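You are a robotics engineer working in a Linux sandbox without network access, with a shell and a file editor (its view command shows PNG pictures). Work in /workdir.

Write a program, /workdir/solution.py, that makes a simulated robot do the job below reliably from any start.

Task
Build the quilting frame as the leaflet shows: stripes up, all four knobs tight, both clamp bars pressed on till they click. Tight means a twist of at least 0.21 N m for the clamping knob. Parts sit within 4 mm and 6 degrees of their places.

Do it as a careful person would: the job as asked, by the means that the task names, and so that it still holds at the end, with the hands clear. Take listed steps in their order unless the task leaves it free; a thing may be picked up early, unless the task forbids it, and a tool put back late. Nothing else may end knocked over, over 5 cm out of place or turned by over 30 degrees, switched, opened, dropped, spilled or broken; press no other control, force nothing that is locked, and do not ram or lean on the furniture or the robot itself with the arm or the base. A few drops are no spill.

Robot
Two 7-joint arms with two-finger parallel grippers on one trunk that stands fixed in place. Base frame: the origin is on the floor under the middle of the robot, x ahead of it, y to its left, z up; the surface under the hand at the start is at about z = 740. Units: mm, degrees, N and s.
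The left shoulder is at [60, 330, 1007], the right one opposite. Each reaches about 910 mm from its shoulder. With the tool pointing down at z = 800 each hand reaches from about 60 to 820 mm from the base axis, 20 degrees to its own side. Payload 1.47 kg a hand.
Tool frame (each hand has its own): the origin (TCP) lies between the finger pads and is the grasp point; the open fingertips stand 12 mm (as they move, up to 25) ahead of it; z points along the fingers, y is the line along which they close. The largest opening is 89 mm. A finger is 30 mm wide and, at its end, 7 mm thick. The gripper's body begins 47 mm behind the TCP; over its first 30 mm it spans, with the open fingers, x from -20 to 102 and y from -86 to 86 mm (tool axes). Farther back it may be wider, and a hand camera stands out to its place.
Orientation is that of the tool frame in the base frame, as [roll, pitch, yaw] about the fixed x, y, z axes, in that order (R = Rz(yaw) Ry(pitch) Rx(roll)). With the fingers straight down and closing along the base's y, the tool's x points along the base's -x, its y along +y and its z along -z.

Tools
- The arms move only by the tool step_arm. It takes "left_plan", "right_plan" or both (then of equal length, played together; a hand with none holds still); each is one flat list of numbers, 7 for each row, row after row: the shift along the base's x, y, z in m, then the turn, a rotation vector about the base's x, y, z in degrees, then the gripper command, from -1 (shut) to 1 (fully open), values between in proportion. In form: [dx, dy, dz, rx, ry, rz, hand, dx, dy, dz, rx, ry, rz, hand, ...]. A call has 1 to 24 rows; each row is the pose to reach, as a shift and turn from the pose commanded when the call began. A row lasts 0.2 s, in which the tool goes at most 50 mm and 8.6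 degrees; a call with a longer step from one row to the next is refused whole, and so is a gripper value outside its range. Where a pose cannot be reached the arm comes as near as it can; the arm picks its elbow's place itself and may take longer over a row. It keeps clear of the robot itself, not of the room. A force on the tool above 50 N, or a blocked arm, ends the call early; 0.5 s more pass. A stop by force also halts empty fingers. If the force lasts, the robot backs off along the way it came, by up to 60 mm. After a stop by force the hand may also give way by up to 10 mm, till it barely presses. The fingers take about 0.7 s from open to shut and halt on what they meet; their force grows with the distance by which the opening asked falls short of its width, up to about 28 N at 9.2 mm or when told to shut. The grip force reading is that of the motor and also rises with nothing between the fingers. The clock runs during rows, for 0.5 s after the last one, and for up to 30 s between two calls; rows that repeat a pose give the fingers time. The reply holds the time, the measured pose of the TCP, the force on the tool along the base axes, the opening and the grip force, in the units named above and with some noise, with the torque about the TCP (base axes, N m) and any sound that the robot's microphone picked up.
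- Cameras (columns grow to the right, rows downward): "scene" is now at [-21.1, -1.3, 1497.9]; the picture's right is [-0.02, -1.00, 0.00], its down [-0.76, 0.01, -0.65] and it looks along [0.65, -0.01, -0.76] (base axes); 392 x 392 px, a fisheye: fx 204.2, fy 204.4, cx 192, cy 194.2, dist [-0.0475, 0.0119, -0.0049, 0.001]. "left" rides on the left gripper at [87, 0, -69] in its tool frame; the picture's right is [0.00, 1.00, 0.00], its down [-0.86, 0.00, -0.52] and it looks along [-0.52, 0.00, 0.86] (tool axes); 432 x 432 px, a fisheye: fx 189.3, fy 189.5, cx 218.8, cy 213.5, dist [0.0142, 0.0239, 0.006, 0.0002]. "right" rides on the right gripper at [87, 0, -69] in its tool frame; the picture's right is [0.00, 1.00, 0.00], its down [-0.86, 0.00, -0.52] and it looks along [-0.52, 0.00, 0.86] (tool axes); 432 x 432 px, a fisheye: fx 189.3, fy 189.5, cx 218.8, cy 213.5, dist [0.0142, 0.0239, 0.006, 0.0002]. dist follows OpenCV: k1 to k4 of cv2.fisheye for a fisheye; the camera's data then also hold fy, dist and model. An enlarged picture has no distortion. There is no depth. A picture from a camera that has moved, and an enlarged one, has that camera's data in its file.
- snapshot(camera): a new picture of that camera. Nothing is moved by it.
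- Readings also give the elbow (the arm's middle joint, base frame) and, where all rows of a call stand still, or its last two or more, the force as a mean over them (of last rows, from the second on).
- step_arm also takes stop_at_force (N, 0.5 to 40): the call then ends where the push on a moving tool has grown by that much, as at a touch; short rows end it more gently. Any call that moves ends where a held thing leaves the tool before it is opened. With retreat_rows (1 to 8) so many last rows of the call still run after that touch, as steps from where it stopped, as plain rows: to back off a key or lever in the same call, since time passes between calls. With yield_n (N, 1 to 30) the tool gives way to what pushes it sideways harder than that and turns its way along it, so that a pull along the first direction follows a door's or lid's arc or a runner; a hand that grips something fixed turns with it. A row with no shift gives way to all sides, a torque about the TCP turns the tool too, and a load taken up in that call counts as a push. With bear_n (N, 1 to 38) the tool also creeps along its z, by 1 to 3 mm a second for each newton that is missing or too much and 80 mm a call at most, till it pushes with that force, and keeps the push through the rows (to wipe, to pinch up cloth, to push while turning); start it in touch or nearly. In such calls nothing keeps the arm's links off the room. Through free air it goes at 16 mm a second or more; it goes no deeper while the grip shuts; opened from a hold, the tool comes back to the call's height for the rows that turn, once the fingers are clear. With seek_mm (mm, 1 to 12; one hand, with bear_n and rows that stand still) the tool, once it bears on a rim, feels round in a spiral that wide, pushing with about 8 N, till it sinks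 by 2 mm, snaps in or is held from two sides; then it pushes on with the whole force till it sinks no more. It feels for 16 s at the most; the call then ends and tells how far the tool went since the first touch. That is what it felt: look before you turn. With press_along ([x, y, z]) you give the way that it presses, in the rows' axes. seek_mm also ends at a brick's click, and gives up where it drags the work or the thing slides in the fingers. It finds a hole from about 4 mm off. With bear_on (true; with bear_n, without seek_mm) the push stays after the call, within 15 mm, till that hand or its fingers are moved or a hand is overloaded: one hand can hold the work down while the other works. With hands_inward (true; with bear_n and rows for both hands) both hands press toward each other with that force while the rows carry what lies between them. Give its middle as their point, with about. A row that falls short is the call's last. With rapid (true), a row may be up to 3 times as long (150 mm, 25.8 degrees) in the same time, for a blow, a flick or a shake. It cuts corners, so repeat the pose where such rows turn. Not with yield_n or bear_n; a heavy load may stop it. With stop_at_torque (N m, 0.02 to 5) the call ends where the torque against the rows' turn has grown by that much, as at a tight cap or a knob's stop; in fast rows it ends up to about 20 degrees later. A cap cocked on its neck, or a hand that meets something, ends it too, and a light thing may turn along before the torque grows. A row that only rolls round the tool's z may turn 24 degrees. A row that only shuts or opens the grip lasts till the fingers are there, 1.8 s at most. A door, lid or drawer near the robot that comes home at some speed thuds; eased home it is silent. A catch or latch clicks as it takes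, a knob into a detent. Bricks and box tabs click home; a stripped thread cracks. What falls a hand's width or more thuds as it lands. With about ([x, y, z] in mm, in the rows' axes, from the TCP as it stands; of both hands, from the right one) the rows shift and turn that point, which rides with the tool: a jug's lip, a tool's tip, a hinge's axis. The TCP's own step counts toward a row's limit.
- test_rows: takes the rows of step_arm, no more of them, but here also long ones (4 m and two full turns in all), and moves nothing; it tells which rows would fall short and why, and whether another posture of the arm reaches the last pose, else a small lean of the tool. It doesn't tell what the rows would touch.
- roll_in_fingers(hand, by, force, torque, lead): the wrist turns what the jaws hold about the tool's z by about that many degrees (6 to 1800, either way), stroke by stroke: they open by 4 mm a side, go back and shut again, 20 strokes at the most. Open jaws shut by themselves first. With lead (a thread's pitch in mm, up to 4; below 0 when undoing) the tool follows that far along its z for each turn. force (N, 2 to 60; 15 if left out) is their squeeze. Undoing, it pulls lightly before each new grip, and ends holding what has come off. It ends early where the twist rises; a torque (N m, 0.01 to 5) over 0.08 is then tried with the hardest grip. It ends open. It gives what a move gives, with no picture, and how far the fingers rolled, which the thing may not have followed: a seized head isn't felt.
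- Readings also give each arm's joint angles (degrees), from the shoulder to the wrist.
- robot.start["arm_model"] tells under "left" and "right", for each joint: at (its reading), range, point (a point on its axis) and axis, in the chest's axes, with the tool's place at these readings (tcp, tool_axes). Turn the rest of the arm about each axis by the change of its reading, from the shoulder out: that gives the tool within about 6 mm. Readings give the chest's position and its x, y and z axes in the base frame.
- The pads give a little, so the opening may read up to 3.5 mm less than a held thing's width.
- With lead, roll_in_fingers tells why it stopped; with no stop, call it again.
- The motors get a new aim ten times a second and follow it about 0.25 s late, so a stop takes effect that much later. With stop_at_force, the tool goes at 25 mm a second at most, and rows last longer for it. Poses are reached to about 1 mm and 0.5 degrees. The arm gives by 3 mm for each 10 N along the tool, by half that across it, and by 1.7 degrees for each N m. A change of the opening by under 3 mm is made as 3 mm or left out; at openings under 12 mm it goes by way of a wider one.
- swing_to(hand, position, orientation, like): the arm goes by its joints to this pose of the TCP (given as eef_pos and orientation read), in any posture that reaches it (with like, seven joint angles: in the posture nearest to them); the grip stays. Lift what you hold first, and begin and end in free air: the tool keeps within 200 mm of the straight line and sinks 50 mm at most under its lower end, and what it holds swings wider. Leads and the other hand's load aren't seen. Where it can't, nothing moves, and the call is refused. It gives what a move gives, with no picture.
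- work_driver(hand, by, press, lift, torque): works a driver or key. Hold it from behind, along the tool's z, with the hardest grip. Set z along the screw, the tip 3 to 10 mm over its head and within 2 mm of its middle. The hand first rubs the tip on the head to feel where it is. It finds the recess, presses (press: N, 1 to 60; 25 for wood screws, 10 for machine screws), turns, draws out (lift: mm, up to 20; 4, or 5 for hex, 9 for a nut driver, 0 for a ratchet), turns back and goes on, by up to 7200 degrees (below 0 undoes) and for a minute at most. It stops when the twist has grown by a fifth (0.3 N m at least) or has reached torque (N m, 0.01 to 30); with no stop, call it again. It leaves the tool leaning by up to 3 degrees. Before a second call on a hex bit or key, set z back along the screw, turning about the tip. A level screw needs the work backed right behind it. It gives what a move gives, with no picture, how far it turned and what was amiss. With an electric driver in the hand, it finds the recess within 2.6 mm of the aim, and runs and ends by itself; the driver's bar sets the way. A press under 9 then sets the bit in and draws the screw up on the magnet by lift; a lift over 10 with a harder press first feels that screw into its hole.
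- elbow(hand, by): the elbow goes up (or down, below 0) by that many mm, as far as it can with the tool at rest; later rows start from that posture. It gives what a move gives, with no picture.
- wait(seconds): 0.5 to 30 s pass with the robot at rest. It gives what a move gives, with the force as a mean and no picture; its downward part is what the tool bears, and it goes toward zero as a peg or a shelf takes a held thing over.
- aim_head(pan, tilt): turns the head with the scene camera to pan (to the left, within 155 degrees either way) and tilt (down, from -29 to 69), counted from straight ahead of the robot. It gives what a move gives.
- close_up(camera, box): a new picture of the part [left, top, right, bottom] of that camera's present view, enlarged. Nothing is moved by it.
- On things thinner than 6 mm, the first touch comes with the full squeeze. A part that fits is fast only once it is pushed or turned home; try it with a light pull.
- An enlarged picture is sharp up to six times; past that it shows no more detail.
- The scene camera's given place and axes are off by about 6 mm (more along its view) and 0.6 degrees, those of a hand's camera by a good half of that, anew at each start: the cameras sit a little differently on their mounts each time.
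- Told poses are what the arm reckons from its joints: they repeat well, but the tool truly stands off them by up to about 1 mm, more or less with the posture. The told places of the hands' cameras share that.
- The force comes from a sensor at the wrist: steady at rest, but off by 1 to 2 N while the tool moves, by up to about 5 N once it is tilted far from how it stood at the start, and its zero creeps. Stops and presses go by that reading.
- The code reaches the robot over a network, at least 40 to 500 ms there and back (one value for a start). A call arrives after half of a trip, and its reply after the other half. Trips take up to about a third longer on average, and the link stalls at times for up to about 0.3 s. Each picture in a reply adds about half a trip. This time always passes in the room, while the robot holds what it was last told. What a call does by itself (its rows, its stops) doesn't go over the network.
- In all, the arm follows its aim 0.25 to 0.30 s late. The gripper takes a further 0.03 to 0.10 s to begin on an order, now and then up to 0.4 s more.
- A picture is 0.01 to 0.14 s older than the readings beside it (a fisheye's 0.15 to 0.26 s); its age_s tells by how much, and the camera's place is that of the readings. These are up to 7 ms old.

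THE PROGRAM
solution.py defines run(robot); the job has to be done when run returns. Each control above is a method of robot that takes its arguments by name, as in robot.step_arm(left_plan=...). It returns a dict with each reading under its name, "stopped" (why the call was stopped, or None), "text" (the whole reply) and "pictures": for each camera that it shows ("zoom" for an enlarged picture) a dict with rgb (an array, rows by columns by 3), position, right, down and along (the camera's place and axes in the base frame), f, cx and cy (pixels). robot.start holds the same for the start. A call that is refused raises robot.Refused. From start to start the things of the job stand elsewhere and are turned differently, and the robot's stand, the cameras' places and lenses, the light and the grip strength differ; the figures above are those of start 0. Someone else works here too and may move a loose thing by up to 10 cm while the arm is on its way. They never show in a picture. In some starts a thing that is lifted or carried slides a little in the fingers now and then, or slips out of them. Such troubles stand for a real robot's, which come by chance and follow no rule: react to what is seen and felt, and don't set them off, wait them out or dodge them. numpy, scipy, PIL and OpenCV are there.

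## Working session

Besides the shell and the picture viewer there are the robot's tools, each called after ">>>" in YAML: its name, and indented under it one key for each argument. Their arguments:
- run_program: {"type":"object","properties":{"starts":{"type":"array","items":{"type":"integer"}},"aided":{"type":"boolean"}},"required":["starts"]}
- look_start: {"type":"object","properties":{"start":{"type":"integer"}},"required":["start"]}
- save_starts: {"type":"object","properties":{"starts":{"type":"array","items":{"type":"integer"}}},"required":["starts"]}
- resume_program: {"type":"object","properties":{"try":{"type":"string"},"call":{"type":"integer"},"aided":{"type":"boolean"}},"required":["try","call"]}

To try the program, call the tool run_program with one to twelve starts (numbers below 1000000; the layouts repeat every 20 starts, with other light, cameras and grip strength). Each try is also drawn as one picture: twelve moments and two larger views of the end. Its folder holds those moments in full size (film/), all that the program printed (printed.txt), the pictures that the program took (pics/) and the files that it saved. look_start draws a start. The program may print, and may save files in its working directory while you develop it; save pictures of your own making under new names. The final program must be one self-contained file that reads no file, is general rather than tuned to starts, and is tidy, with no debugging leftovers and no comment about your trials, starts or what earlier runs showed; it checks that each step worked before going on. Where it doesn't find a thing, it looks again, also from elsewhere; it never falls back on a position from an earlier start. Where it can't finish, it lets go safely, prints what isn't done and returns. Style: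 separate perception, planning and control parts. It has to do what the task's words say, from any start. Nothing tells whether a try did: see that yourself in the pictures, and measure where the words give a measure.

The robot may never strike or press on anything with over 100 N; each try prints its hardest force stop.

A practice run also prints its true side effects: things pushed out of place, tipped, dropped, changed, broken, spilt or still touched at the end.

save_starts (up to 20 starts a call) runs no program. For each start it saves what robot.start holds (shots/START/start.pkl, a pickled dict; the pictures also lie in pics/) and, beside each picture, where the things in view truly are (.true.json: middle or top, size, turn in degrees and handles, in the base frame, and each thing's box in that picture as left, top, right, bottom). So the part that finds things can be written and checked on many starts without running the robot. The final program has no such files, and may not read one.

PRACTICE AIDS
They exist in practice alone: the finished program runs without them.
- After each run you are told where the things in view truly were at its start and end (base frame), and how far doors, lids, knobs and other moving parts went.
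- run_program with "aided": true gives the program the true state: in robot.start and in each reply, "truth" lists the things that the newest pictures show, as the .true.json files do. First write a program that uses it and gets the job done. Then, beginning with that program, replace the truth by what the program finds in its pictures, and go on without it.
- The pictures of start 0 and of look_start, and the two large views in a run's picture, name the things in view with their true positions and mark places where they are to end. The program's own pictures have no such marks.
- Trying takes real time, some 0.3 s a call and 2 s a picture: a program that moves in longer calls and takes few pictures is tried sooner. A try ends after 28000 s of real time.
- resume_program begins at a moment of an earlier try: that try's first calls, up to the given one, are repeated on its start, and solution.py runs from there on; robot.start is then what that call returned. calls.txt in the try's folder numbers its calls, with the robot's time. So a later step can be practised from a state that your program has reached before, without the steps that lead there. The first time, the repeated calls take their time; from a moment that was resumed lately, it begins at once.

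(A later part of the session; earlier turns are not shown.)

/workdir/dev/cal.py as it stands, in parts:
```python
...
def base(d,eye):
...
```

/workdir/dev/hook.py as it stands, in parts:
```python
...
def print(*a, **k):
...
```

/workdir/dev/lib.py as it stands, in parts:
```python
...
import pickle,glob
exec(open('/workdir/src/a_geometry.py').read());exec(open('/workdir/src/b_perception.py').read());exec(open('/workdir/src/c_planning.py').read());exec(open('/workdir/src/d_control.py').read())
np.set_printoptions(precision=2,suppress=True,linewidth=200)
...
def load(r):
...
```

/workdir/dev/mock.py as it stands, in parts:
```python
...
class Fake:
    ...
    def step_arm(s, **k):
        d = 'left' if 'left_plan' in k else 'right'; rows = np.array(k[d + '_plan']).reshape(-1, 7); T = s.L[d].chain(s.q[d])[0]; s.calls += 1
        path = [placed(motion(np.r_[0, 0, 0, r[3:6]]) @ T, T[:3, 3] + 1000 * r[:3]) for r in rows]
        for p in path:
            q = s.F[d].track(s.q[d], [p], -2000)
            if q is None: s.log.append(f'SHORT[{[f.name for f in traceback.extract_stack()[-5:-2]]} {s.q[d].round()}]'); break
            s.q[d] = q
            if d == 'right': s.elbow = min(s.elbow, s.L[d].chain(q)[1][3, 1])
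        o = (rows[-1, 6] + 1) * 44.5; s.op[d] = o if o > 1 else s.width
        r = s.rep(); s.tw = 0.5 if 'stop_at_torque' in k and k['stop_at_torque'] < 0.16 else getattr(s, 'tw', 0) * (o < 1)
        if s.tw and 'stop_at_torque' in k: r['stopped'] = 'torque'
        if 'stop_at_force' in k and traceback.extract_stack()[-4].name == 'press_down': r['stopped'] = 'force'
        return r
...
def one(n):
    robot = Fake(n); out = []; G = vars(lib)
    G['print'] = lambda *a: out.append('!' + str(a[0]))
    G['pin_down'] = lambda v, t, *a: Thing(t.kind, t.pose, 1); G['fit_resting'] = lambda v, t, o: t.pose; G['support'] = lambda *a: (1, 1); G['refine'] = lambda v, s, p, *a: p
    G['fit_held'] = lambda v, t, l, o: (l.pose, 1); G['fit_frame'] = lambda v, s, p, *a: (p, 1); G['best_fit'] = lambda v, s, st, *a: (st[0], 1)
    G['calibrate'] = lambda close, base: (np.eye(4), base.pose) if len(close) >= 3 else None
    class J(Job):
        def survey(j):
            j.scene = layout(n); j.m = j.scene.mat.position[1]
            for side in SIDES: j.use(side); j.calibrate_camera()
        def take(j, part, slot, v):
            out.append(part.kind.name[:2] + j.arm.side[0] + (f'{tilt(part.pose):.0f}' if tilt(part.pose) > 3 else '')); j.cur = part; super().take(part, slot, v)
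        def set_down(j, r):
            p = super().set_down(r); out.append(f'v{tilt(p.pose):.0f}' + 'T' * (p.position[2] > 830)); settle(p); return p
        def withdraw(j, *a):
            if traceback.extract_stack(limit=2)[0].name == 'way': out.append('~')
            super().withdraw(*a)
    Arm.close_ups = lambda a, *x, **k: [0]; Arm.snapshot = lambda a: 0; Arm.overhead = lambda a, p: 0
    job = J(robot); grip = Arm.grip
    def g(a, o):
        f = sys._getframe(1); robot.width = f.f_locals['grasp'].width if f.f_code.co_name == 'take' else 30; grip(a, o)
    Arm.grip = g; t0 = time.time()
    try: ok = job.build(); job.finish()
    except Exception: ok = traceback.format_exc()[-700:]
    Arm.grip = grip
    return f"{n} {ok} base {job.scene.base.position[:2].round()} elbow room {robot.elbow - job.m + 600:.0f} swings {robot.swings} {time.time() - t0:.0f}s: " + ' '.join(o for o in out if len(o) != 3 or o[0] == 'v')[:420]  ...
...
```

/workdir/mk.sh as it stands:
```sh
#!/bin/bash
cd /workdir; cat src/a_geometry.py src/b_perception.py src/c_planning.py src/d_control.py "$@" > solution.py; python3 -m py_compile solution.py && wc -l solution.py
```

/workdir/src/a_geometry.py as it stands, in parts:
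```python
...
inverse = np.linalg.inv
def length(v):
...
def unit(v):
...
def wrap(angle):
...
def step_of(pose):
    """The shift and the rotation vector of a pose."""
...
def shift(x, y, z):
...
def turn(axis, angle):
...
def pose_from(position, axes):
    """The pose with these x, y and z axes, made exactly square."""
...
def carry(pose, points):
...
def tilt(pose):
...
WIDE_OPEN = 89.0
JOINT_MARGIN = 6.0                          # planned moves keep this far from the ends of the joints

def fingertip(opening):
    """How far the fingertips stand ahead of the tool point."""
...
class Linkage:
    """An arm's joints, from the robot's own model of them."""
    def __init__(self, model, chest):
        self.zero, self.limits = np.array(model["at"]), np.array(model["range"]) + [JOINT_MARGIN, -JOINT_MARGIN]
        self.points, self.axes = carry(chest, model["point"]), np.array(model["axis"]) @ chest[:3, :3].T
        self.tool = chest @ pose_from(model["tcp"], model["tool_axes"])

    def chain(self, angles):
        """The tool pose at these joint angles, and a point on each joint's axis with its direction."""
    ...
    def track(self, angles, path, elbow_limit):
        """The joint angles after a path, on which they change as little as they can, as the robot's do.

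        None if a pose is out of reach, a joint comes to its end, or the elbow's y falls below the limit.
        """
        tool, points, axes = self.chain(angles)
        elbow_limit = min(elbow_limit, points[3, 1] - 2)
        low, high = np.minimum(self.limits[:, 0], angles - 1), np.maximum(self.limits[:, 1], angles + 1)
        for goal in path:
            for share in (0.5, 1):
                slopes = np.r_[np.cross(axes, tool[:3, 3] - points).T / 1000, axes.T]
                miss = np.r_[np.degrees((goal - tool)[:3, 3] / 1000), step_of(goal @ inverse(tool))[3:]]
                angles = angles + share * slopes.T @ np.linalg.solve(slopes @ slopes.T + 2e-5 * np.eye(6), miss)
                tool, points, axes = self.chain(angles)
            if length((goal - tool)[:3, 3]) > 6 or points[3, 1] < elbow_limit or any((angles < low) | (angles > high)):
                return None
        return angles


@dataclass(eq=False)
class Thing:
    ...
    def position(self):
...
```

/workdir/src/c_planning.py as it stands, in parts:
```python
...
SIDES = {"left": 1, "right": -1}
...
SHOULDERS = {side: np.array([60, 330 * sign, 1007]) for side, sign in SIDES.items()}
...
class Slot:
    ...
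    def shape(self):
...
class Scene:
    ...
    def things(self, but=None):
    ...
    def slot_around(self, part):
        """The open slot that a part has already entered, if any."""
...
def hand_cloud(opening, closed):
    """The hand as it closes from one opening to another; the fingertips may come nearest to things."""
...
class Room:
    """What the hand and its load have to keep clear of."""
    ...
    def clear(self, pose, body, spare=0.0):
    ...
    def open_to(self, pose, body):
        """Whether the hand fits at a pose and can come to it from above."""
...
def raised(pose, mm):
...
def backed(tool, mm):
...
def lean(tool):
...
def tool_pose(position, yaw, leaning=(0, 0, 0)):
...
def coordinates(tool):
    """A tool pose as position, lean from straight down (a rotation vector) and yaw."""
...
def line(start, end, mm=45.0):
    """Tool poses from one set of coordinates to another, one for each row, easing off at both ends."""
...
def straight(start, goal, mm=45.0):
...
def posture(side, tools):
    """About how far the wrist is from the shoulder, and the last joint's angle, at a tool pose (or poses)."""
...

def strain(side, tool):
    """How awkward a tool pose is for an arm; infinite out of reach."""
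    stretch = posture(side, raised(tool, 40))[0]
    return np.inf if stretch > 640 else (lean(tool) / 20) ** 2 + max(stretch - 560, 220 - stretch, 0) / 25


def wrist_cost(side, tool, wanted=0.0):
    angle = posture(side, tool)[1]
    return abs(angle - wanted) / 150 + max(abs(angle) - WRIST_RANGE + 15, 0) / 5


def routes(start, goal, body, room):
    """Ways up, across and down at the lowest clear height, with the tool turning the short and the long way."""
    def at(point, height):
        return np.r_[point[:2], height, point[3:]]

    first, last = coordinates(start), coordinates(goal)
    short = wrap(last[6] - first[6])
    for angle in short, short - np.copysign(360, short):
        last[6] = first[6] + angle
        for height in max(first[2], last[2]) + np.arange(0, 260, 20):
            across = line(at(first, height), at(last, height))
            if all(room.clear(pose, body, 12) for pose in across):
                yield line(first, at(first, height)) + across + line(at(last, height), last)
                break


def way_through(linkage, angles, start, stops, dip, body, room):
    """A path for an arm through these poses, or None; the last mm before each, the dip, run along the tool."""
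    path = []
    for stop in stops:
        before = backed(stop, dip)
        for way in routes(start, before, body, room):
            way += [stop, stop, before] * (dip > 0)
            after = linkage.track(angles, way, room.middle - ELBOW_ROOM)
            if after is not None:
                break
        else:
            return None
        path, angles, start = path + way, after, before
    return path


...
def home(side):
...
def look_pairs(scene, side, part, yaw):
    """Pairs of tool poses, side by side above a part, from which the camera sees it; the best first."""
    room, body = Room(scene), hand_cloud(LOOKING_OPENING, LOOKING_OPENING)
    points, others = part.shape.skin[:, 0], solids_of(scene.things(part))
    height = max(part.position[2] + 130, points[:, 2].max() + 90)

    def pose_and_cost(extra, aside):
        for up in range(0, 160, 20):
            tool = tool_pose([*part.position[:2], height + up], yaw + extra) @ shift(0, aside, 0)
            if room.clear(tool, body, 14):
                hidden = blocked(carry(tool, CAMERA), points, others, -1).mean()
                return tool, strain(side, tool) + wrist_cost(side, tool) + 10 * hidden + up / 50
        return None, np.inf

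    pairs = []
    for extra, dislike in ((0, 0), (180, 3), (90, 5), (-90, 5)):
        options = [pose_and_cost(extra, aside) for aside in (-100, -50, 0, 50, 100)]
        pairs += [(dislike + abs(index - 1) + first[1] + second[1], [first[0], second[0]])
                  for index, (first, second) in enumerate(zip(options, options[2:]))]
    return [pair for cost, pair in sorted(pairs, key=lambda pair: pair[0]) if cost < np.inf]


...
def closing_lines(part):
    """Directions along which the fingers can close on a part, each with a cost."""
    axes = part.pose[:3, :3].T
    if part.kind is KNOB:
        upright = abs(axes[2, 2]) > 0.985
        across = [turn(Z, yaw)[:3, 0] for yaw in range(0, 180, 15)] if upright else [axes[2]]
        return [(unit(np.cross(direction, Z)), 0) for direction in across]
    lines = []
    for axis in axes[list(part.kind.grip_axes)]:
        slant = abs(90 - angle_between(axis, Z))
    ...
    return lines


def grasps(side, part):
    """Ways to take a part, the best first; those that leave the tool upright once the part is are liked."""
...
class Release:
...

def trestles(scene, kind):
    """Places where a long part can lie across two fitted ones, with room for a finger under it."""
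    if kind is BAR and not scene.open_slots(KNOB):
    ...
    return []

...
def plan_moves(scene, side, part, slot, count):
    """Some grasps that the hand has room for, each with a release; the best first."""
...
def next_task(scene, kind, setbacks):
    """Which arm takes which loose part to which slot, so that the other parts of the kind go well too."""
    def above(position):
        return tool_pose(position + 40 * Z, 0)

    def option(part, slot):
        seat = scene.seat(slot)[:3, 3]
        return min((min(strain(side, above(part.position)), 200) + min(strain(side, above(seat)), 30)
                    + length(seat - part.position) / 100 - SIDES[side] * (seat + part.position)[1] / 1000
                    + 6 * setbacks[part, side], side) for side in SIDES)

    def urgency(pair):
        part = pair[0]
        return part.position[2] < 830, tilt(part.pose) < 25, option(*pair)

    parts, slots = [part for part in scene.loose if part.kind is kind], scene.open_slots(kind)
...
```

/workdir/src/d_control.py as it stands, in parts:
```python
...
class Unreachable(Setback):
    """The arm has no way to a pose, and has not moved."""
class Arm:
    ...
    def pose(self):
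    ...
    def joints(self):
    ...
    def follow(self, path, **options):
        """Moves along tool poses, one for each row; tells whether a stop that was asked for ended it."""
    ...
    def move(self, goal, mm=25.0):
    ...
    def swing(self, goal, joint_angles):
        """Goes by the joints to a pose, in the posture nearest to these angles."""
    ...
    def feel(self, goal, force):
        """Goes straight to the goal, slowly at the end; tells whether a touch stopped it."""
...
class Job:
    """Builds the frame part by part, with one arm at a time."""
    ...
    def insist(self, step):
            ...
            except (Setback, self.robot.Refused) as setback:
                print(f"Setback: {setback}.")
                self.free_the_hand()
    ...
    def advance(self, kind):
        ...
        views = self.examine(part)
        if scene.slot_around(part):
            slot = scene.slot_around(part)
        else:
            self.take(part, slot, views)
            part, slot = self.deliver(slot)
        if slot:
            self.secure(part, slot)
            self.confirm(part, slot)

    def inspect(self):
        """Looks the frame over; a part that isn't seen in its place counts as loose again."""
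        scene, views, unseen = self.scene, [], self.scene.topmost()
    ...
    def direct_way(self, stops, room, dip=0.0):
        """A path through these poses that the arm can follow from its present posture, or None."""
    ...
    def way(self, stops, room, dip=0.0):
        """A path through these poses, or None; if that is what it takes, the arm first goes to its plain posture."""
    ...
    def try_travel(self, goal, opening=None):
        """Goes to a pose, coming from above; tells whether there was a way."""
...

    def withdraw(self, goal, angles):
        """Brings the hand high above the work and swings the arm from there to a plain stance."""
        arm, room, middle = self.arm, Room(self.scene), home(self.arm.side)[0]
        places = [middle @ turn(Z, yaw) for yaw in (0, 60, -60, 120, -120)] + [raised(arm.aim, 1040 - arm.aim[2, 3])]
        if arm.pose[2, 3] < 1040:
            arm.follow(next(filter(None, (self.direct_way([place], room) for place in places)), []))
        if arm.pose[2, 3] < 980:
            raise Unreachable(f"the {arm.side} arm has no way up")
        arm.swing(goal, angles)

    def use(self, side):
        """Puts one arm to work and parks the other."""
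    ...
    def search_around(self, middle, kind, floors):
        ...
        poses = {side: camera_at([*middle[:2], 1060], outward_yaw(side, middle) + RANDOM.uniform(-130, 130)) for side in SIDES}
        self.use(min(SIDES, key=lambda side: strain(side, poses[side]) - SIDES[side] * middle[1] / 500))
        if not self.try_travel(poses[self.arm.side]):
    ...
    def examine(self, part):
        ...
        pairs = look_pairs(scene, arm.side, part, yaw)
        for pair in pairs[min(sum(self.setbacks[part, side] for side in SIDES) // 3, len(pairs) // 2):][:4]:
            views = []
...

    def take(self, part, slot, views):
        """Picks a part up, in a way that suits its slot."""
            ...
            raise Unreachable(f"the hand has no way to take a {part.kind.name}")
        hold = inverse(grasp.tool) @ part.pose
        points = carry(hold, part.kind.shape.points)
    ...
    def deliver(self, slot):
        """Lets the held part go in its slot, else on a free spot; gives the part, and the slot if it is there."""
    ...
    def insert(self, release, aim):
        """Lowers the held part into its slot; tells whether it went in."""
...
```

```bash
cd /workdir/dev; python3 - <<'E'
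s=open('mock.py').read()
s=s.replace("'T' * (p.position[2] > 830)","'T' * int(p.position[2] > 830)")
s=s.replace("        for p in path:\n","        if k.get('stop_at_torque', 1) < 0.16: path = path[:len(path) // 2]\n        for p in path:\n")
s=s.replace("if d == 'right': s.elbow","if d == 'right' and s.swings > 1: s.elbow")
s=s.replace("traceback.format_exc()[-700:]","traceback.format_exc()[-300:]")
open('mock.py','w').write(s)
E
OMP_NUM_THREADS=1 OPENBLAS_NUM_THREADS=1 timeout 560 python3 mock.py 0 24 | sed 's/Setback: //g' | cut -c1-330
```

```text
0 True base [ 515. -123.] elbow room 318 swings 17 9s: ~ knl48 v0 knl90 v0 v0 clr180 v90T clr90 v0T 
1 True base [494.  21.] elbow room 206 swings 16 6s:  
2 True base [ 453. -117.] elbow room 238 swings 19 10s: knr90 ~ v70 knl48 v20 knr90 v50 knr48 v20 
3 True base [ 424. -130.] elbow room 193 swings 17 9s: ~ ~ ~ v0 
4 True base [566. -72.] elbow room 217 swings 23 10s: knl90 v30 knl48 ~ v0 v0 v0 cll180 v90T cll90 v0T clr90 v0T 
5 True base [543.  -9.] elbow room 226 swings 20 9s: knr90 v30 knr48 v20 knr90 v0 cll39 v0T 
6 True base [ 499. -107.] elbow room 296 swings 16 8s: knl48 clr90 v0T cll180 v90T clr90 ~ v0T 
7 False base [513.  10.] elbow room 181 swings 25 9s: knr48 !the hand has no way to take a knob. knl48 !the hand has no way to take a knob. knr48 !the hand has no way to take a knob. knl48 !the hand has no way to take a knob. knr48 !the hand has no way to take a knob. knl48 !the hand has no way to take a knob. knr48 !the hand ha
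8 True base [464.  29.] elbow room 179 swings 23 11s: knr90 v30 knr48 ~ v0 knr48 v0 v0 cll180 v90T cll90 v0T 
9 True base [ 554. -119.] elbow room 234 swings 20 11s: knl48 v20 knr90 ~ v0 knr90 v20 clr180 v90T clr90 v0T 
10 True base [ 568. -136.] elbow room 350 swings 21 8s: ~ ~ ~ knr48 ~ knl48 v10 knr90 v0 ~ clr39 v0T ~ 
11 True base [431. -74.] elbow room 249 swings 24 12s: knl48 !the hand has no way to take a knob. knr48 !the hand has no way to take a knob. knl48 !the hand has no way to take a knob. knr48 v0 v0 clr180 v90T clr90 v0T cll180 v90T clr90 ~ v0T 
12 True base [451.  21.] elbow room 193 swings 19 7s: v0 v0 
13 True base [553.   1.] elbow room 225 swings 20 9s: knl48 v0 knl48 v20 v0 cll39 v0T 
14 False base [ 547. -103.] elbow room 332 swings 22 9s: knr48 knr90 !the hand has no way to take a knob. knl90 !the hand has no way to take a knob. knr90 !the hand has no way to take a knob. knl90 !the hand has no way to take a knob. knr90 !the hand has no way to take a knob. knl90 !the hand has no way to take a knob. knr90 !th
15 True base [524.  -7.] elbow room 238 swings 20 8s: knl90 v40 knl48 v20 cll90 v0T 
16 True base [504. -89.] elbow room 284 swings 17 9s: knl48 knl90 v50 knl48 v20 v0 cll90 v0T clr39 v0T 
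17 True base [ 549. -146.] elbow room 274 swings 20 8s: ~ ~ ~ knr48 v10 ~ cll90 v0T 
18 True base [476. -28.] elbow room 273 swings 21 9s: knl90 ~ v10 knl48 v20 v0 cll90 v0T 
19 True base [479.  16.] elbow room 206 swings 18 8s: knr90 ~ v20 knl48 cll39 clr39 
20 True base [456. -82.] elbow room 323 swings 17 8s: knr90 v20 v0 ~ 
21 True base [539. -52.] elbow room 196 swings 18 9s: knr48 v40 knr48 v20 knl90 v20 clr90 v0T 
22 True base [ 470. -138.] elbow room 268 swings 21 10s: ~ ~ knr48 v10 v0 ~ ~ clr180 v90T clr90 v0T ~ 
23 True base [524. -44.] elbow room 249 swings 20 9s: v0 clr180 v90T clr90 v0T cll90 v0T 
```

```bash
cd /workdir; cat > /tmp/ed.py <<'E'
def sub(path, old, new):
    s=open(path).read()
    assert s.count(old)==1, (s.count(old), path, old[:60])
    open(path,'w').write(s.replace(old,new))
def between(path, a, b, new):
    s=open(path).read(); assert s.count(a)==1,(s.count(a),a); i=s.index(a); j=s.index(b,i)
    open(path,'w').write(s[:i]+new+s[j:])
A,B,C,D=('/workdir/src/'+n for n in ('a_geometry.py','b_perception.py','c_planning.py','d_control.py'))
H='/workdir/dev/hook.py'
E
cp /tmp/ed.py dev/ed.py; cd dev; python3 - <<'E'
from ed import *
between(C,'''        upright = abs(axes[2, 2]) > 0.985
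''','''    lines = []
''','''        if abs(axes[2, 2]) > 0.985:
            return [(turn(Z, yaw)[:3, 0], 0) for yaw in range(0, 180, 15)]
        across = unit(np.cross(axes[2], Z))
        return [(carry(turn(Z, yaw), across), cost) for yaw, cost in ((0, 0), (15, 25), (-15, 25), (90, 80))]
''')
sub(C,'''def trestles(scene, kind):''','''def way_out(scene, part):
    """The short slide over the table that gives a hemmed-in part most room."""
    distance = KDTree(np.concatenate([thing.shape.points for thing in scene.things(part)]))

    def room_after(slide):
        inward = -length((part.position + slide - scene.mat.position) / [40, 100, np.inf])
        return inward + sum(min(distance.query(part.shape.points + share * slide)[0].min(), 25) for share in (0.3, 1))

    return max((35 * turn(Z, yaw)[:3, 0] for yaw in range(0, 360, 20)), key=room_after)


def trestles(scene, kind):''')
sub(C,'''        return part.position[2] < 830, tilt(part.pose) < 25, option(*pair)
''','''        tries = sum(setbacks[part, side] for side in SIDES)
        return tries // 2, part.position[2] < 830, tilt(part.pose) < 25, option(*pair)
''')
sub(D,'''        if scene.slot_around(part):
            slot = scene.slot_around(part)
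        else:
            self.take(part, slot, views)
            part, slot = self.deliver(slot)
        if slot:
''','''        if scene.slot_around(part):
            slot = scene.slot_around(part)
        elif grasp := self.choose_grasp(part, slot):
            self.take(part, grasp, views)
            part, slot = self.deliver(slot)
        elif self.tries(part) > 1:
            return self.drag(part)
        else:
            raise Unreachable(f"the {side} hand has no way to take a {kind.name}")
        if slot:
''')
sub(D,'''    def inspect(self):''','''    def tries(self, part):
        return sum(self.setbacks[part, side] for side in SIDES)

    def inspect(self):''')
sub(D,"pairs[min(sum(self.setbacks[part, side] for side in SIDES) // 3, len(pairs) // 2):]","pairs[min(self.tries(part) // 3, len(pairs) // 2):]")
between(D,'    def take(self, part, slot, views):','        hold = inverse(grasp.tool)','''    def choose_grasp(self, part, slot):
        """The best grasp from which the arm can bring the part to its slot or to a free spot, or None."""
        room = Room(self.scene, part)
        plans = (plan for count in (4, 16) for plan in plan_moves(self.scene, self.arm.side, part, slot, count)[:count])
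        return next((grasp for grasp, release in plans if self.way([grasp.tool, release.tool], room, 30)), None)

    def drag(self, part):
        """Slides a part that the fingers can't get around toward free room, with their closed tips on top of it."""
        arm, room, slide = self.arm, Room(self.scene, part), shift(*way_out(self.scene, part))
        points = part.shape.points
        top = points[length((points - part.position)[:, :2]) < 16, 2].max() + fingertip(0)
        tools = [tool_pose([*part.position[:2], top], yaw) for yaw in range(0, 360, 30)]
        for tool in sorted(tools, key=partial(wrist_cost, arm.side)):
            if all(room.open_to(pose, hand_cloud(0, 0)) for pose in (tool, slide @ tool)):
                if self.try_travel(raised(tool, 12), 0) and arm.feel(raised(tool, -8), 2.5):
                    arm.follow(straight(arm.aim, slide @ arm.aim, 4), bear_n=4)
                    arm.move(raised(arm.pose, 30))
                    part.pose = slide @ part.pose
                    return
        raise Unreachable(f"the {arm.side} hand can't get at a {part.kind.name}")

    def take(self, part, grasp, views):
        """Picks a part up."""
        arm, scene = self.arm, self.scene
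''')
s=open('mock.py').read()
s=s.replace("in ('press_down',)","").replace("traceback.extract_stack()[-4].name == 'press_down'","traceback.extract_stack()[-4].name in ('press_down', 'drag')")
s=s.replace("        def set_down(j, r):","        def drag(j, p): out.append('DRAG' + p.kind.name + str((inverse(j.scene.base.pose) @ p.pose)[:2, 3].round())); super().drag(p)\n        def set_down(j, r):")
open('mock.py','w').write(s)
E
OMP_NUM_THREADS=1 OPENBLAS_NUM_THREADS=1 timeout 570 python3 mock.py 0 90 | sed 's/Setback: //g' | grep -E "False|!|DRAG|SHORT|Error" | cut -c1-330
```

```text
14 True base [ 547. -103.] elbow room 299 swings 16 9s: knr48 !the right hand has no way to take a knob. knl90 v10 v0 
25 True base [ 437. -180.] elbow room 216 swings 20 11s: ~ ~ knr48 !the right hand has no way to take a knob. ~ v0 ~ clr90 v0T ~ cll90 v0T 
29 False base [418. -73.] elbow room 312 swings 15 9s: knl90 v40 knl48 v10 !the right hand has no way to take a knob. !the right arm has no way up. !the right arm has no way up. !the right arm has no way up. !the right arm has no way up. !the right arm has no way up. !the right arm has no way up. !the right arm has no way up. !t
32 False base [436. -59.] elbow room 249 swings 14 9s: v0 v0 !the left arm has no way up. !the left arm has no way up. !the left arm has no way up. !the left arm has no way up. !the left arm has no way up. !the left arm has no way up. !the left arm has no way up. !the left arm has no way up. !the left arm has no way up. !the lef
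34 True base [411.   5.] elbow room 177 swings 23 11s: knl90 v0 knr90 v40 knr48 v0 !the right arm has no way up. v0 clr39 v0T cll180 v90T cll90 v0T 
35 True base [466. -83.] elbow room 254 swings 19 12s: knl90 v50 knl48 v0 !the right hand has no way to take a knob. !the hand can't get above a knob. DRAGknob[-205. -240.] !the hand can't get above a knob. 
49 True base [470. -54.] elbow room 280 swings 17 9s: knr90 v20 !the right arm has no way up. v0 cll90 v0T clr90 v0T 
64 False base [566. -69.] elbow room 298 swings 6 2s: !the hand can't get above a leg. !the hand can't get above a leg. !the hand can't get above a leg. !the hand can't get above a leg. !the hand can't get above a leg. !the hand can't get above a leg. !the hand can't get above a leg. !the hand can't get above a leg. !the hand ca
65 False base [418. -70.] elbow room 298 swings 26 9s: v0 v0 !the hand can't get above a knob. !the hand can't get above a knob. !the hand can't get above a knob. !the hand can't get above a knob. !the hand can't get above a knob. !the hand can't get above a knob. !the hand can't get above a knob. !the hand can't get above a kno
66 True base [562. -33.] elbow room 255 swings 19 10s: knl48 v0 knl48 v40 knl48 ~ v20 !the left arm has no way up. cll39 v0T clr39 SHORT[['insist', 'free_the_hand', 'move'] [ 25.  -2.  11. 163. -12.  -9.   9.]]
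78 True base [479.  14.] elbow room 184 swings 22 10s: knr90 v30 !the right arm has no way up. ~ !the right arm has no way up. knr48 v10 v0 clr180 v90T clr90 v0T 
82 True base [575.   1.] elbow room 206 swings 18 8s: v0 clr39 v0T !the right arm has no way up. cll90 v0T 
86 True base [ 512. -143.] elbow room 206 swings 26 10s: ~ ~ ~ knr90 v10 !the right arm has no way up. ~ knl90 ~ v50 ~ knr48 v20 !the right arm has no way up. ~ !the right arm has no way up. ~ clr39 v0T ~ cll90 v0T 
```

```bash
cd /workdir/dev; cat > /tmp/dbg.py <<'E'
import sys; sys.path.insert(0,'/workdir/dev')
import mock, lib, builtins
from lib import *
P=builtins.print
old=Job.free_the_hand; seen=[0]
def f(j):
    e=sys.exc_info()[1]
    if e and seen[0]<1 and ('way up' in str(e) or 'above' in str(e)):
        seen[0]+=1; a=j.arm; room=Room(j.scene)
        P('  ',e,coordinates(a.aim).round(),a.joints.round(),'base',j.scene.base.position.round(), 'leaflet', j.scene.props[0].position.round())
        if 'way up' in str(e):
            P('   clear by height',[(int(room.clear(raised(a.aim,h),a.body,12)),int(room.clear(raised(a.aim,h),a.body,0))) for h in (0,50,100,150,200,250)])
            P('   track up',[a.linkage.track(a.joints,straight(a.aim,raised(a.aim,h)),-900) for h in (50,150,250)])
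            for w in routes(a.aim,home(a.side)[0],a.body,room):
                q=a.joints
                for i,p in enumerate(w):
                    q2=a.linkage.track(q,[p],room.middle-425)
                    if q2 is None: P('   fails at',i,len(w),coordinates(p).round(),q.round(), a.linkage.chain(q)[1][3].round()); break
                    q=q2
        else:
            tb=e.__traceback__
            while tb.tb_next: tb=tb.tb_next
            L=tb.tb_frame.f_locals; P('   part',L['part'].position.round(),'pairs',len(L['pairs']),[[coordinates(t).round()[[0,1,2,6]] for t in p] for p in L['pairs'][:3]])
    old(j)
Job.free_the_hand=f
for n in (29,32,34,49,64,65,66,82,86):
    seen[0]=0; P(n); mock.one(n)
E
OMP_NUM_THREADS=1 python3 /tmp/dbg.py 2>&1 | sed -E 's/array//g; s/\. /  /g; s/ +/ /g' | cut -c1-260
```

```text
29
 the right arm has no way up [ 395 -143 950 0 0 0 0.] [-57 -58 66 131 51 85 167.] base [418 -73 759.] leaflet [ 583 -119 740.]
 clear by height [(1, 1), (1, 1), (1, 1), (1, 1), (1, 1), (1, 1)]
 track up [([-57.53, -56.63, 60.92, 125.35, 46.88, 90.74, 167.96]), None, None]
 fails at 2 28 [ 395 -143 1058 0 0 0 0.] [-58 -56 59 123 46 92 168.] [ -24 -113 1193.]
 fails at 2 32 [ 395 -143 1058 0 0 0 0.] [-58 -56 59 123 46 92 168.] [ -24 -113 1193.]
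32
 the left arm has no way up [413 11 950 -0 0 0 0.] [ -34 10 79 117 -11 61 -129.] base [436 -59 759.] leaflet [601 -96 740.]
 clear by height [(1, 1), (1, 1), (1, 1), (1, 1), (1, 1), (1, 1)]
 track up [([ -44.95, 1.98, 87.87, 111.36, -2.13, 68.59, -136.31]), None, None]
 fails at 2 28 [ 413 11 1058 -0 0 0 0.] [ -48 -0 90 109 0 71 -138.] [ 98 294 1300.]
 fails at 2 32 [ 413 11 1058 -0 0 0 0.] [ -48 -0 90 109 0 71 -138.] [ 98 294 1300.]
34
 the right arm has no way up [240 -33 811 18 -0 0 -90.] [ 56 -11 5 164 40 15 -67.] base [411 5 759.] leaflet [576 31 740.]
 clear by height [(0, 1), (1, 1), (1, 1), (1, 1), (1, 1), (1, 1)]
 track up [([ 49.29, -22.38, 7.79, 162.72, 28.77, 27.1 , -57.42]), ([ 44.82, -35.42, 8.03, 153.72, 20.93, 48.86, -50.15]), ([ 43.29, -38.48, 6.66, 139.32, 17.35, 66.05, -46.26])]
 fails at 4 22 [ 240 -33 1013 18 -0 0 -90.] [ 45 -36 8 153 20 50 -50.] [ -38 -417 1274.]
 fails at 4 49 [ 240 -33 1013 18 -0 0 -90.] [ 45 -36 8 153 20 50 -50.] [ -38 -417 1274.]
49
 the right arm has no way up [ 284 42 802 35 -20 0 -120.] [ -33 -32 103 148 135 23 -108.] base [470 -54 759.] leaflet [635 -31 740.]
 clear by height [(1, 1), (1, 1), (1, 1), (1, 1), (1, 1), (1, 1)]
 track up [([ -16.43, -19.9 , 86.07, 148.07, 124.81, 11.36, -105.46]), None, None]
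 fails at 1 22 [ 284 42 862 35 -20 0 -120.] [ -28 -27 98 148 131 19 -107.] [ -40 -217 1264.]
 fails at 1 56 [ 284 42 862 35 -20 0 -120.] [ -28 -27 98 148 131 19 -107.] [ -40 -217 1264.]
64
 the hand can't get above a leg [ 400 220 1080 0 0 0 162.] [ 18 -23 0 121 0 82 0.] base [566 -69 759.] leaflet [ 729 -113 740.]
 part [694 96 802.] pairs 0 []
65
 the hand can't get above a knob [ 400 220 1080 0 0 0 162.] [ 18 -23 0 121 0 82 0.] base [418 -70 759.] leaflet [ 582 -127 740.]
 part [ 215 -302 756.] pairs 0 []
66
 the left arm has no way up [377 66 810 -18 -21 0 140.] [ 27 1 13 162 1 -12 -1.] base [562 -33 759.] leaflet [728 -16 740.]
 clear by height [(1, 1), (1, 1), (1, 1), (1, 1), (1, 1), (1, 1)]
 track up [None, None, None]
 fails at 1 18 [377 66 868 -18 -21 0 140.] [ 29 -4 5 162 -23 -7 17.] [ 88 310 1303.]
 fails at 1 57 [377 66 868 -18 -21 0 140.] [ 29 -4 5 162 -23 -7 17.] [ 88 310 1303.]
82
 the right arm has no way up [647 -1 920 0 0 0 -92.] [ 20 46 17 59 -12 77 -54.] base [575 1 759.] leaflet [742 92 740.]
 clear by height [(1, 1), (1, 1), (1, 1), (1, 1), (1, 1), (1, 1)]
 track up [([ 21.65, 47.28, 16.45, 48.65, -12.05, 85.37, -54.32]), None, None]
 fails at 3 17 [ 647 -1 1060 0 0 0 -92.] [ 25 53 16 30 -13 98 -56.] [ 294 -206 1143.]
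 fails at 3 45 [ 647 -1 1060 0 0 0 -92.] [ 25 53 16 30 -13 98 -56.] [ 294 -206 1143.]
86
 the right arm has no way up [326 -93 805 -30 -18 0 -60.] [-57 -19 115 140 -18 49 -50.] base [ 512 -143 759.] leaflet [ 677 -166 740.]
 clear by height [(1, 1), (1, 1), (1, 1), (1, 1), (1, 1), (1, 1)]
 track up [([-44.76, -5.71, 103.11, 138.12, -28.77, 61.38, -43.75]), None, None]
 fails at 2 29 [326 -93 903 -30 -18 0 -60.] [-43 -3 101 138 -31 63 -43.] [ 75 -273 1299.]
 fails at 2 48 [326 -93 903 -30 -18 0 -60.] [-43 -3 101 138 -31 63 -43.] [ 75 -273 1299.]
```

```bash
cd /workdir/dev; python3 - <<'E'
from ed import *
between(A,'''        for goal in path:
            for share in (0.5, 1):''','''        return angles
''','''        for goal in path:
            for _ in range(15):
                miss = np.r_[np.degrees((goal - tool)[:3, 3] / 1000), step_of(goal @ inverse(tool))[3:]]
                if length(miss) < 0.15:
                    break
                slopes = np.r_[np.cross(axes, tool[:3, 3] - points).T / 1000, axes.T]
                change = slopes.T @ np.linalg.solve(slopes @ slopes.T + 2e-5 * np.eye(6), miss)
                angles = angles + change / max(abs(change).max() / 6, 1)
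                tool, points, axes = self.chain(angles)
            if length(miss) > 0.3 or points[3, 1] < elbow_limit or any((angles < low) | (angles > high)):
                return None
''')
between(C,'def routes(start','def way_through','''def routes(start, goal, body, room):
    """Ways up, across and down, as low as is clear: level or sloping, with the tool turning the short or the long way."""
    def at_least(point, height):
        return np.r_[point[:2], max(point[2], height), point[3:]]

    first, last = coordinates(start), coordinates(goal)
    short, (lower, higher) = wrap(last[6] - first[6]), sorted((first[2], last[2]))
    for lowest, angle in itertools.product((higher, lower + 30), (short, short - np.copysign(360, short))):
        last[6] = first[6] + angle
        for height in np.arange(lowest, higher + 260, 20):
            leave, arrive = at_least(first, height), at_least(last, height)
            if all(room.clear(pose, body, 12) for pose in line(leave, arrive, 30)):
                yield line(first, leave) + line(leave, arrive) + line(arrive, last)
                break


''')
sub(C,'''    height = max(part.position[2] + 130, points[:, 2].max() + 90)
''','''    height = max(part.position[2] + 130, points[:, 2].max() + 90)
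    outward = (part.position - SHOULDERS[side])[:2]
    middle = SHOULDERS[side][:2] + unit(outward) * np.clip(length(outward), 240, 620)
''')
sub(C,"tool_pose([*part.position[:2], height + up], yaw + extra)","tool_pose([*middle, height + up], yaw + extra)")
between(D,'    def withdraw(self','    def use(self','''    def withdraw(self, goal, angles):
        """Brings the hand high above the work and swings the arm from there to a plain stance."""
        arm, room, middle = self.arm, Room(self.scene), home(self.arm.side)[0]
        if arm.pose[2, 3] < 1040:
            ways = (self.direct_way([middle @ turn(Z, yaw)], room) for yaw in (0, 60, -60, 120, -120))
            arm.follow(next(filter(None, ways), straight(arm.aim, raised(arm.aim, 1020 - arm.aim[2, 3]))))
        if arm.pose[2, 3] < 970:
            raise Unreachable(f"the {arm.side} arm has no way up")
        arm.swing(goal, angles)

''')
E
OMP_NUM_THREADS=1 OPENBLAS_NUM_THREADS=1 timeout 575 python3 mock.py 20 100 | sed 's/Setback: //g' | grep -E "False|!|DRAG|SHORT|Error|^99" | cut -c1-330
```

```text
25 True base [ 437. -180.] elbow room 211 swings 20 13s: ~ ~ knr48 !the right hand has no way to take a knob. ~ v0 ~ clr90 v0T ~ cll90 v0T 
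29 True base [418. -73.] elbow room 299 swings 18 12s: knl90 v40 knl48 v0 !the right hand has no way to take a knob. clr39 
35 True base [466. -83.] elbow room 268 swings 17 12s: knl90 v50 knl48 v0 !the right hand has no way to take a knob. 
65 False base [418. -70.] elbow room 297 swings 27 103s: v0 v0 !the hand can't get above a knob. DRAGknob[-200. -235.] !the right hand can't get at a knob. !the hand can't get above a knob. DRAGknob[-200. -235.] !the right hand can't get at a knob. !the hand can't get above a knob. DRAGknob[-200. -235.] !the right hand can't get
75 True base [ 445. -148.] elbow room 334 swings 25 18s: ~ ~ ~ knr90 v70 knr90 v50 ~ knl48 knr48 !a pose is out of reach. ~ knr90 v10 ~ knl48 clr90 v0T ~ 
89 True base [505. -17.] elbow room 206 swings 18 7s: ~ knr90 v20 !the right arm has no way up. v0 SHORT[['park', 'withdraw', 'withdraw'] [-104.   10.  155.  131. -173.  -19.  164.]]
99 True base [493. -60.] elbow room 216 swings 16 8s: knl90 v20 clr90 v0T cll90 v0T 
```

```bash
cd /workdir/dev; python3 - <<'E'
from ed import *
sub(A,'''        self.zero, self.limits = np.array(model["at"]), np.array(model["range"]) + [JOINT_MARGIN, -JOINT_MARGIN]
''','''        self.zero = np.array(model["at"])
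        self.limits = np.array(model["range"]) + np.outer(JOINT_MARGINS, [1, -1])
''')
sub(A,"JOINT_MARGIN = 6.0                          # planned moves keep this far from the ends of the joints","JOINT_MARGINS = 6, 6, 50, 6, 40, 6, 6       # how far planned moves keep from the ends of the joints")
E
cat > /tmp/dbg.py <<'E'
import sys; sys.path.insert(0,'/workdir/dev')
import mock, lib, builtins
from lib import *
P=builtins.print
old=Job.choose_grasp; seen=[0]
def f(j,part,slot):
    g=old(j,part,slot)
    if g is None and seen[0]<1:
        seen[0]+=1; a=j.arm; room=Room(j.scene,part); G=grasps(a.side,part)
        ok=[x for x in G if room.open_to(x.tool,x.body)]
        P(a.side,part.position,len(G),len(ok),[coordinates(x.tool).round()[3:] for x in ok[:200:25]])
        for gr,rel in plan_moves(j.scene,a.side,part,slot,16)[:16:3]:
            P(coordinates(gr.tool).round(),'clear12',room.clear(backed(gr.tool,30),a.body,12),[room.clear(raised(backed(gr.tool,30),h),a.body,12) for h in (50,100,200)],'routes',len(list(routes(a.aim,backed(gr.tool,30),a.body,room))), way_through(a.linkage,a.joints,a.aim,[gr.tool],30,a.body,room) is not None)
    return g
Job.choose_grasp=f
G=vars(lib); G['SETBACKS_PER_STEP']=2
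for n in (65,35):
    seen[0]=0; P(n); mock.one(n)
E
OMP_NUM_THREADS=1 python3 /tmp/dbg.py 2>&1 | sed -E 's/array//g; s/\. /  /g; s/ +/ /g' | cut -c1-260
```

```text
65
right [ 214.9 -302.38 756.5 ] 1944 448 [([ 0., 0., 0., -165.]), ([ 0., 0., 0., 165.]), ([ -14., 4., 0., -105.]), ([ 13., 7., 0., -60.]), ([-14., 4., 0., 75.]), ([ -4., 14., 0., -165.]), ([ 0., 0., 0., 180.]), ([ 0., 0., 0., 90.])]
[ 215 -302 779 0 0 0 -165.] clear12 False [False, False, False] routes 4 False
[ 215 -302 779 0 0 0 165.] clear12 False [False, False, False] routes 4 False
[ 215 -302 779 0 0 0 -165.] clear12 False [False, False, False] routes 4 False
[ 215 -302 779 0 0 0 180.] clear12 False [False, False, False] routes 4 False
[ 215 -302 779 0 0 0 -135.] clear12 False [False, False, False] routes 4 False
[ 215 -302 779 0 0 0 135.] clear12 False [False, False, False] routes 4 False
35
right [ 272.05 -331.45 756.5 ] 1944 768 [([ 0., 0., 0., 180.]), ([ 4., 14., 0., 165.]), ([ 0., 0., 0., 60.]), ([ 0., 0., 0., 150.]), ([ 0., 0., 0., -75.]), ([ 13., 7., 0., 120.]), ([ 0., 0., 0., -60.]), ([ 14., 4., 0., -75.])]
[ 272 -331 779 0 0 0 180.] clear12 True [True, True, True] routes 4 False
[ 272 -331 779 0 0 0 150.] clear12 True [True, True, True] routes 4 False
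[ 272 -331 779 0 0 0 165.] clear12 True [True, True, True] routes 4 False
[ 272 -331 779 0 0 0 -135.] clear12 True [True, True, True] routes 4 False
[ 272 -331 779 0 0 0 -120.] clear12 True [True, True, True] routes 4 False
[ 272 -331 779 0 0 0 105.] clear12 True [True, True, True] routes 4 False
```

```bash
cd /workdir/dev; cat > /tmp/dbg.py <<'E'
import sys; sys.path.insert(0,'/workdir/dev')
from lib import *
st=pickle.load(open('/workdir/shots/13/start.pkl','rb'))
L=Linkage(st['arm_model']['right'],pose_from(st['chest position'],st['chest axes']))
for z in (779,890):
  for ln in (-30,-15,0,15,30,45):
    T,q=home('right'); q=L.track(q,straight(T,tool_pose([460,-330,z],180,ln*Y)),-900); out=''
    for r in range(390,90,-10):
        G=tool_pose([60+r,-330,z],180,ln*Y); q2=L.track(q,[G],-900)
        if q2 is None: break
        q=q2
    print(z,ln,'axis',G[:3,2].round(2),'min r',r+10,q.round(),'stretch',posture('right',tool_pose([70+r,-330,z],180,ln*Y))[0].round())
E
OMP_NUM_THREADS=1 python3 /tmp/dbg.py
```

```text
779 -30 axis [ 0.5   0.   -0.87] min r 350 [-36.   6.  38. 174.   8. -29.  -7.] stretch 169.0
779 -15 axis [ 0.26  0.   -0.97] min r 310 [  3. -10.  -6. 173. -10.   1.   7.] stretch 173.0
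779 0 axis [-0.  0. -1.] min r 240 [  6. -21.  -9. 175.  -7.  26.   5.] stretch 165.0
779 15 axis [-0.26  0.   -0.97] min r 180 [  8. -23. -10. 173.  -6.  44.   4.] stretch 173.0
779 30 axis [-0.5   0.   -0.87] min r 110 [  9. -22. -11. 174.  -5.  58.   4.] stretch 169.0
779 45 axis [-0.71  0.   -0.71] min r 110 [ 11.  -4. -12. 164.  -1.  65.   1.] stretch 231.0
890 -30 axis [ 0.5   0.   -0.87] min r 350 [  3. -33.  -6. 174. -11.  10.   7.] stretch 171.0
890 -15 axis [ 0.26  0.   -0.97] min r 270 [  5. -52.  -6. 174.  -8.  42.   5.] stretch 167.0
890 0 axis [-0.  0. -1.] min r 180 [  5. -66.  -6. 175.  -6.  71.   5.] stretch 166.0
890 15 axis [-0.26  0.   -0.97] min r 110 [  6. -71.  -6. 174.  -4.  92.   5.] stretch 173.0
890 30 axis [-0.5   0.   -0.87] min r 110 [  8. -47.  -8. 167.  -4.  90.   5.] stretch 215.0
890 45 axis [-0.71  0.   -0.71] min r 110 [ 10. -27. -10. 159.  -2.  93.   4.] stretch 256.0
```

```bash
cd /workdir/dev; python3 - <<'E'
from ed import *
between(C,'def strain(side','def wrist_cost','''def strain(side, tool):
    """How awkward a tool pose is for an arm; infinite out of reach."""
    stretches = posture(side, np.array([tool, raised(tool, 40)]))[0]
    folded, stretched = stretches.min(), stretches.max()
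    if folded < 178 or stretched > 640:
        return np.inf
    return (lean(tool) / 20) ** 2 + max(stretched - 560, 230 - folded, 0) / 25


def reach_cost(side, position):
    """How awkward a place is for an arm, with the tool leaning if need be."""
    axis = unit(np.cross(Z, position - SHOULDERS[side]))
    return min(40, *(strain(side, tool_pose(position + 30 * Z, 0, angle * axis)) for angle in (0, 35, -35)))


''')
between(C,'''    def above(position):
        return tool_pose(position + 40''','''    def urgency(pair)''','''    def option(part, slot):
        seat = scene.seat(slot)[:3, 3]
        return min((reach_cost(side, part.position) + reach_cost(side, seat) / 2 + length(seat - part.position) / 100
                    - SIDES[side] * (seat + part.position)[1] / 1000 + 8 * setbacks[part, side], side) for side in SIDES)

''')
sub(D,"min(SIDES, key=lambda side: strain(side, poses[side]) - SIDES[side] * middle[1] / 500)","min(SIDES, key=lambda side: min(strain(side, poses[side]), 40) - SIDES[side] * middle[1] / 500)")
E
OMP_NUM_THREADS=1 OPENBLAS_NUM_THREADS=1 timeout 575 python3 mock.py 20 100 | sed 's/Setback: //g' | grep -E "False|!|DRAG|SHORT|Error|^99" | cut -c1-330
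```

```text
25 True base [ 437. -180.] elbow room 231 swings 17 11s: ~ ~ knr48 !the right hand has no way to take a knob. ~ v0 clr90 v0T ~ cll90 v0T 
65 True base [418. -70.] elbow room 224 swings 20 10s: v0 v0 !the hand can't get above a knob. v0 clr39 v0T 
99 True base [493. -60.] elbow room 216 swings 17 9s: knl90 v20 clr90 v0T cll90 v0T 
```

```bash
cd /workdir; ./mk.sh dev/hook.py; python3 -m pyflakes src/../solution.py 2>/dev/null | head; grep -c "" src/*.py; grep -n "def reach_cost\|def withdraw\|def drag\|def thread_has_caught\|def peg_evidence" solution.py
```

```text
2121 solution.py
src/a_geometry.py:344
src/b_perception.py:511
src/c_planning.py:469
src/d_control.py:717
763:def peg_evidence(views, pose, others):
1042:def reach_cost(side, position):
1660:    def withdraw(self, goal, angles):
1820:    def drag(self, part):
1939:    def thread_has_caught(self, weight):
```

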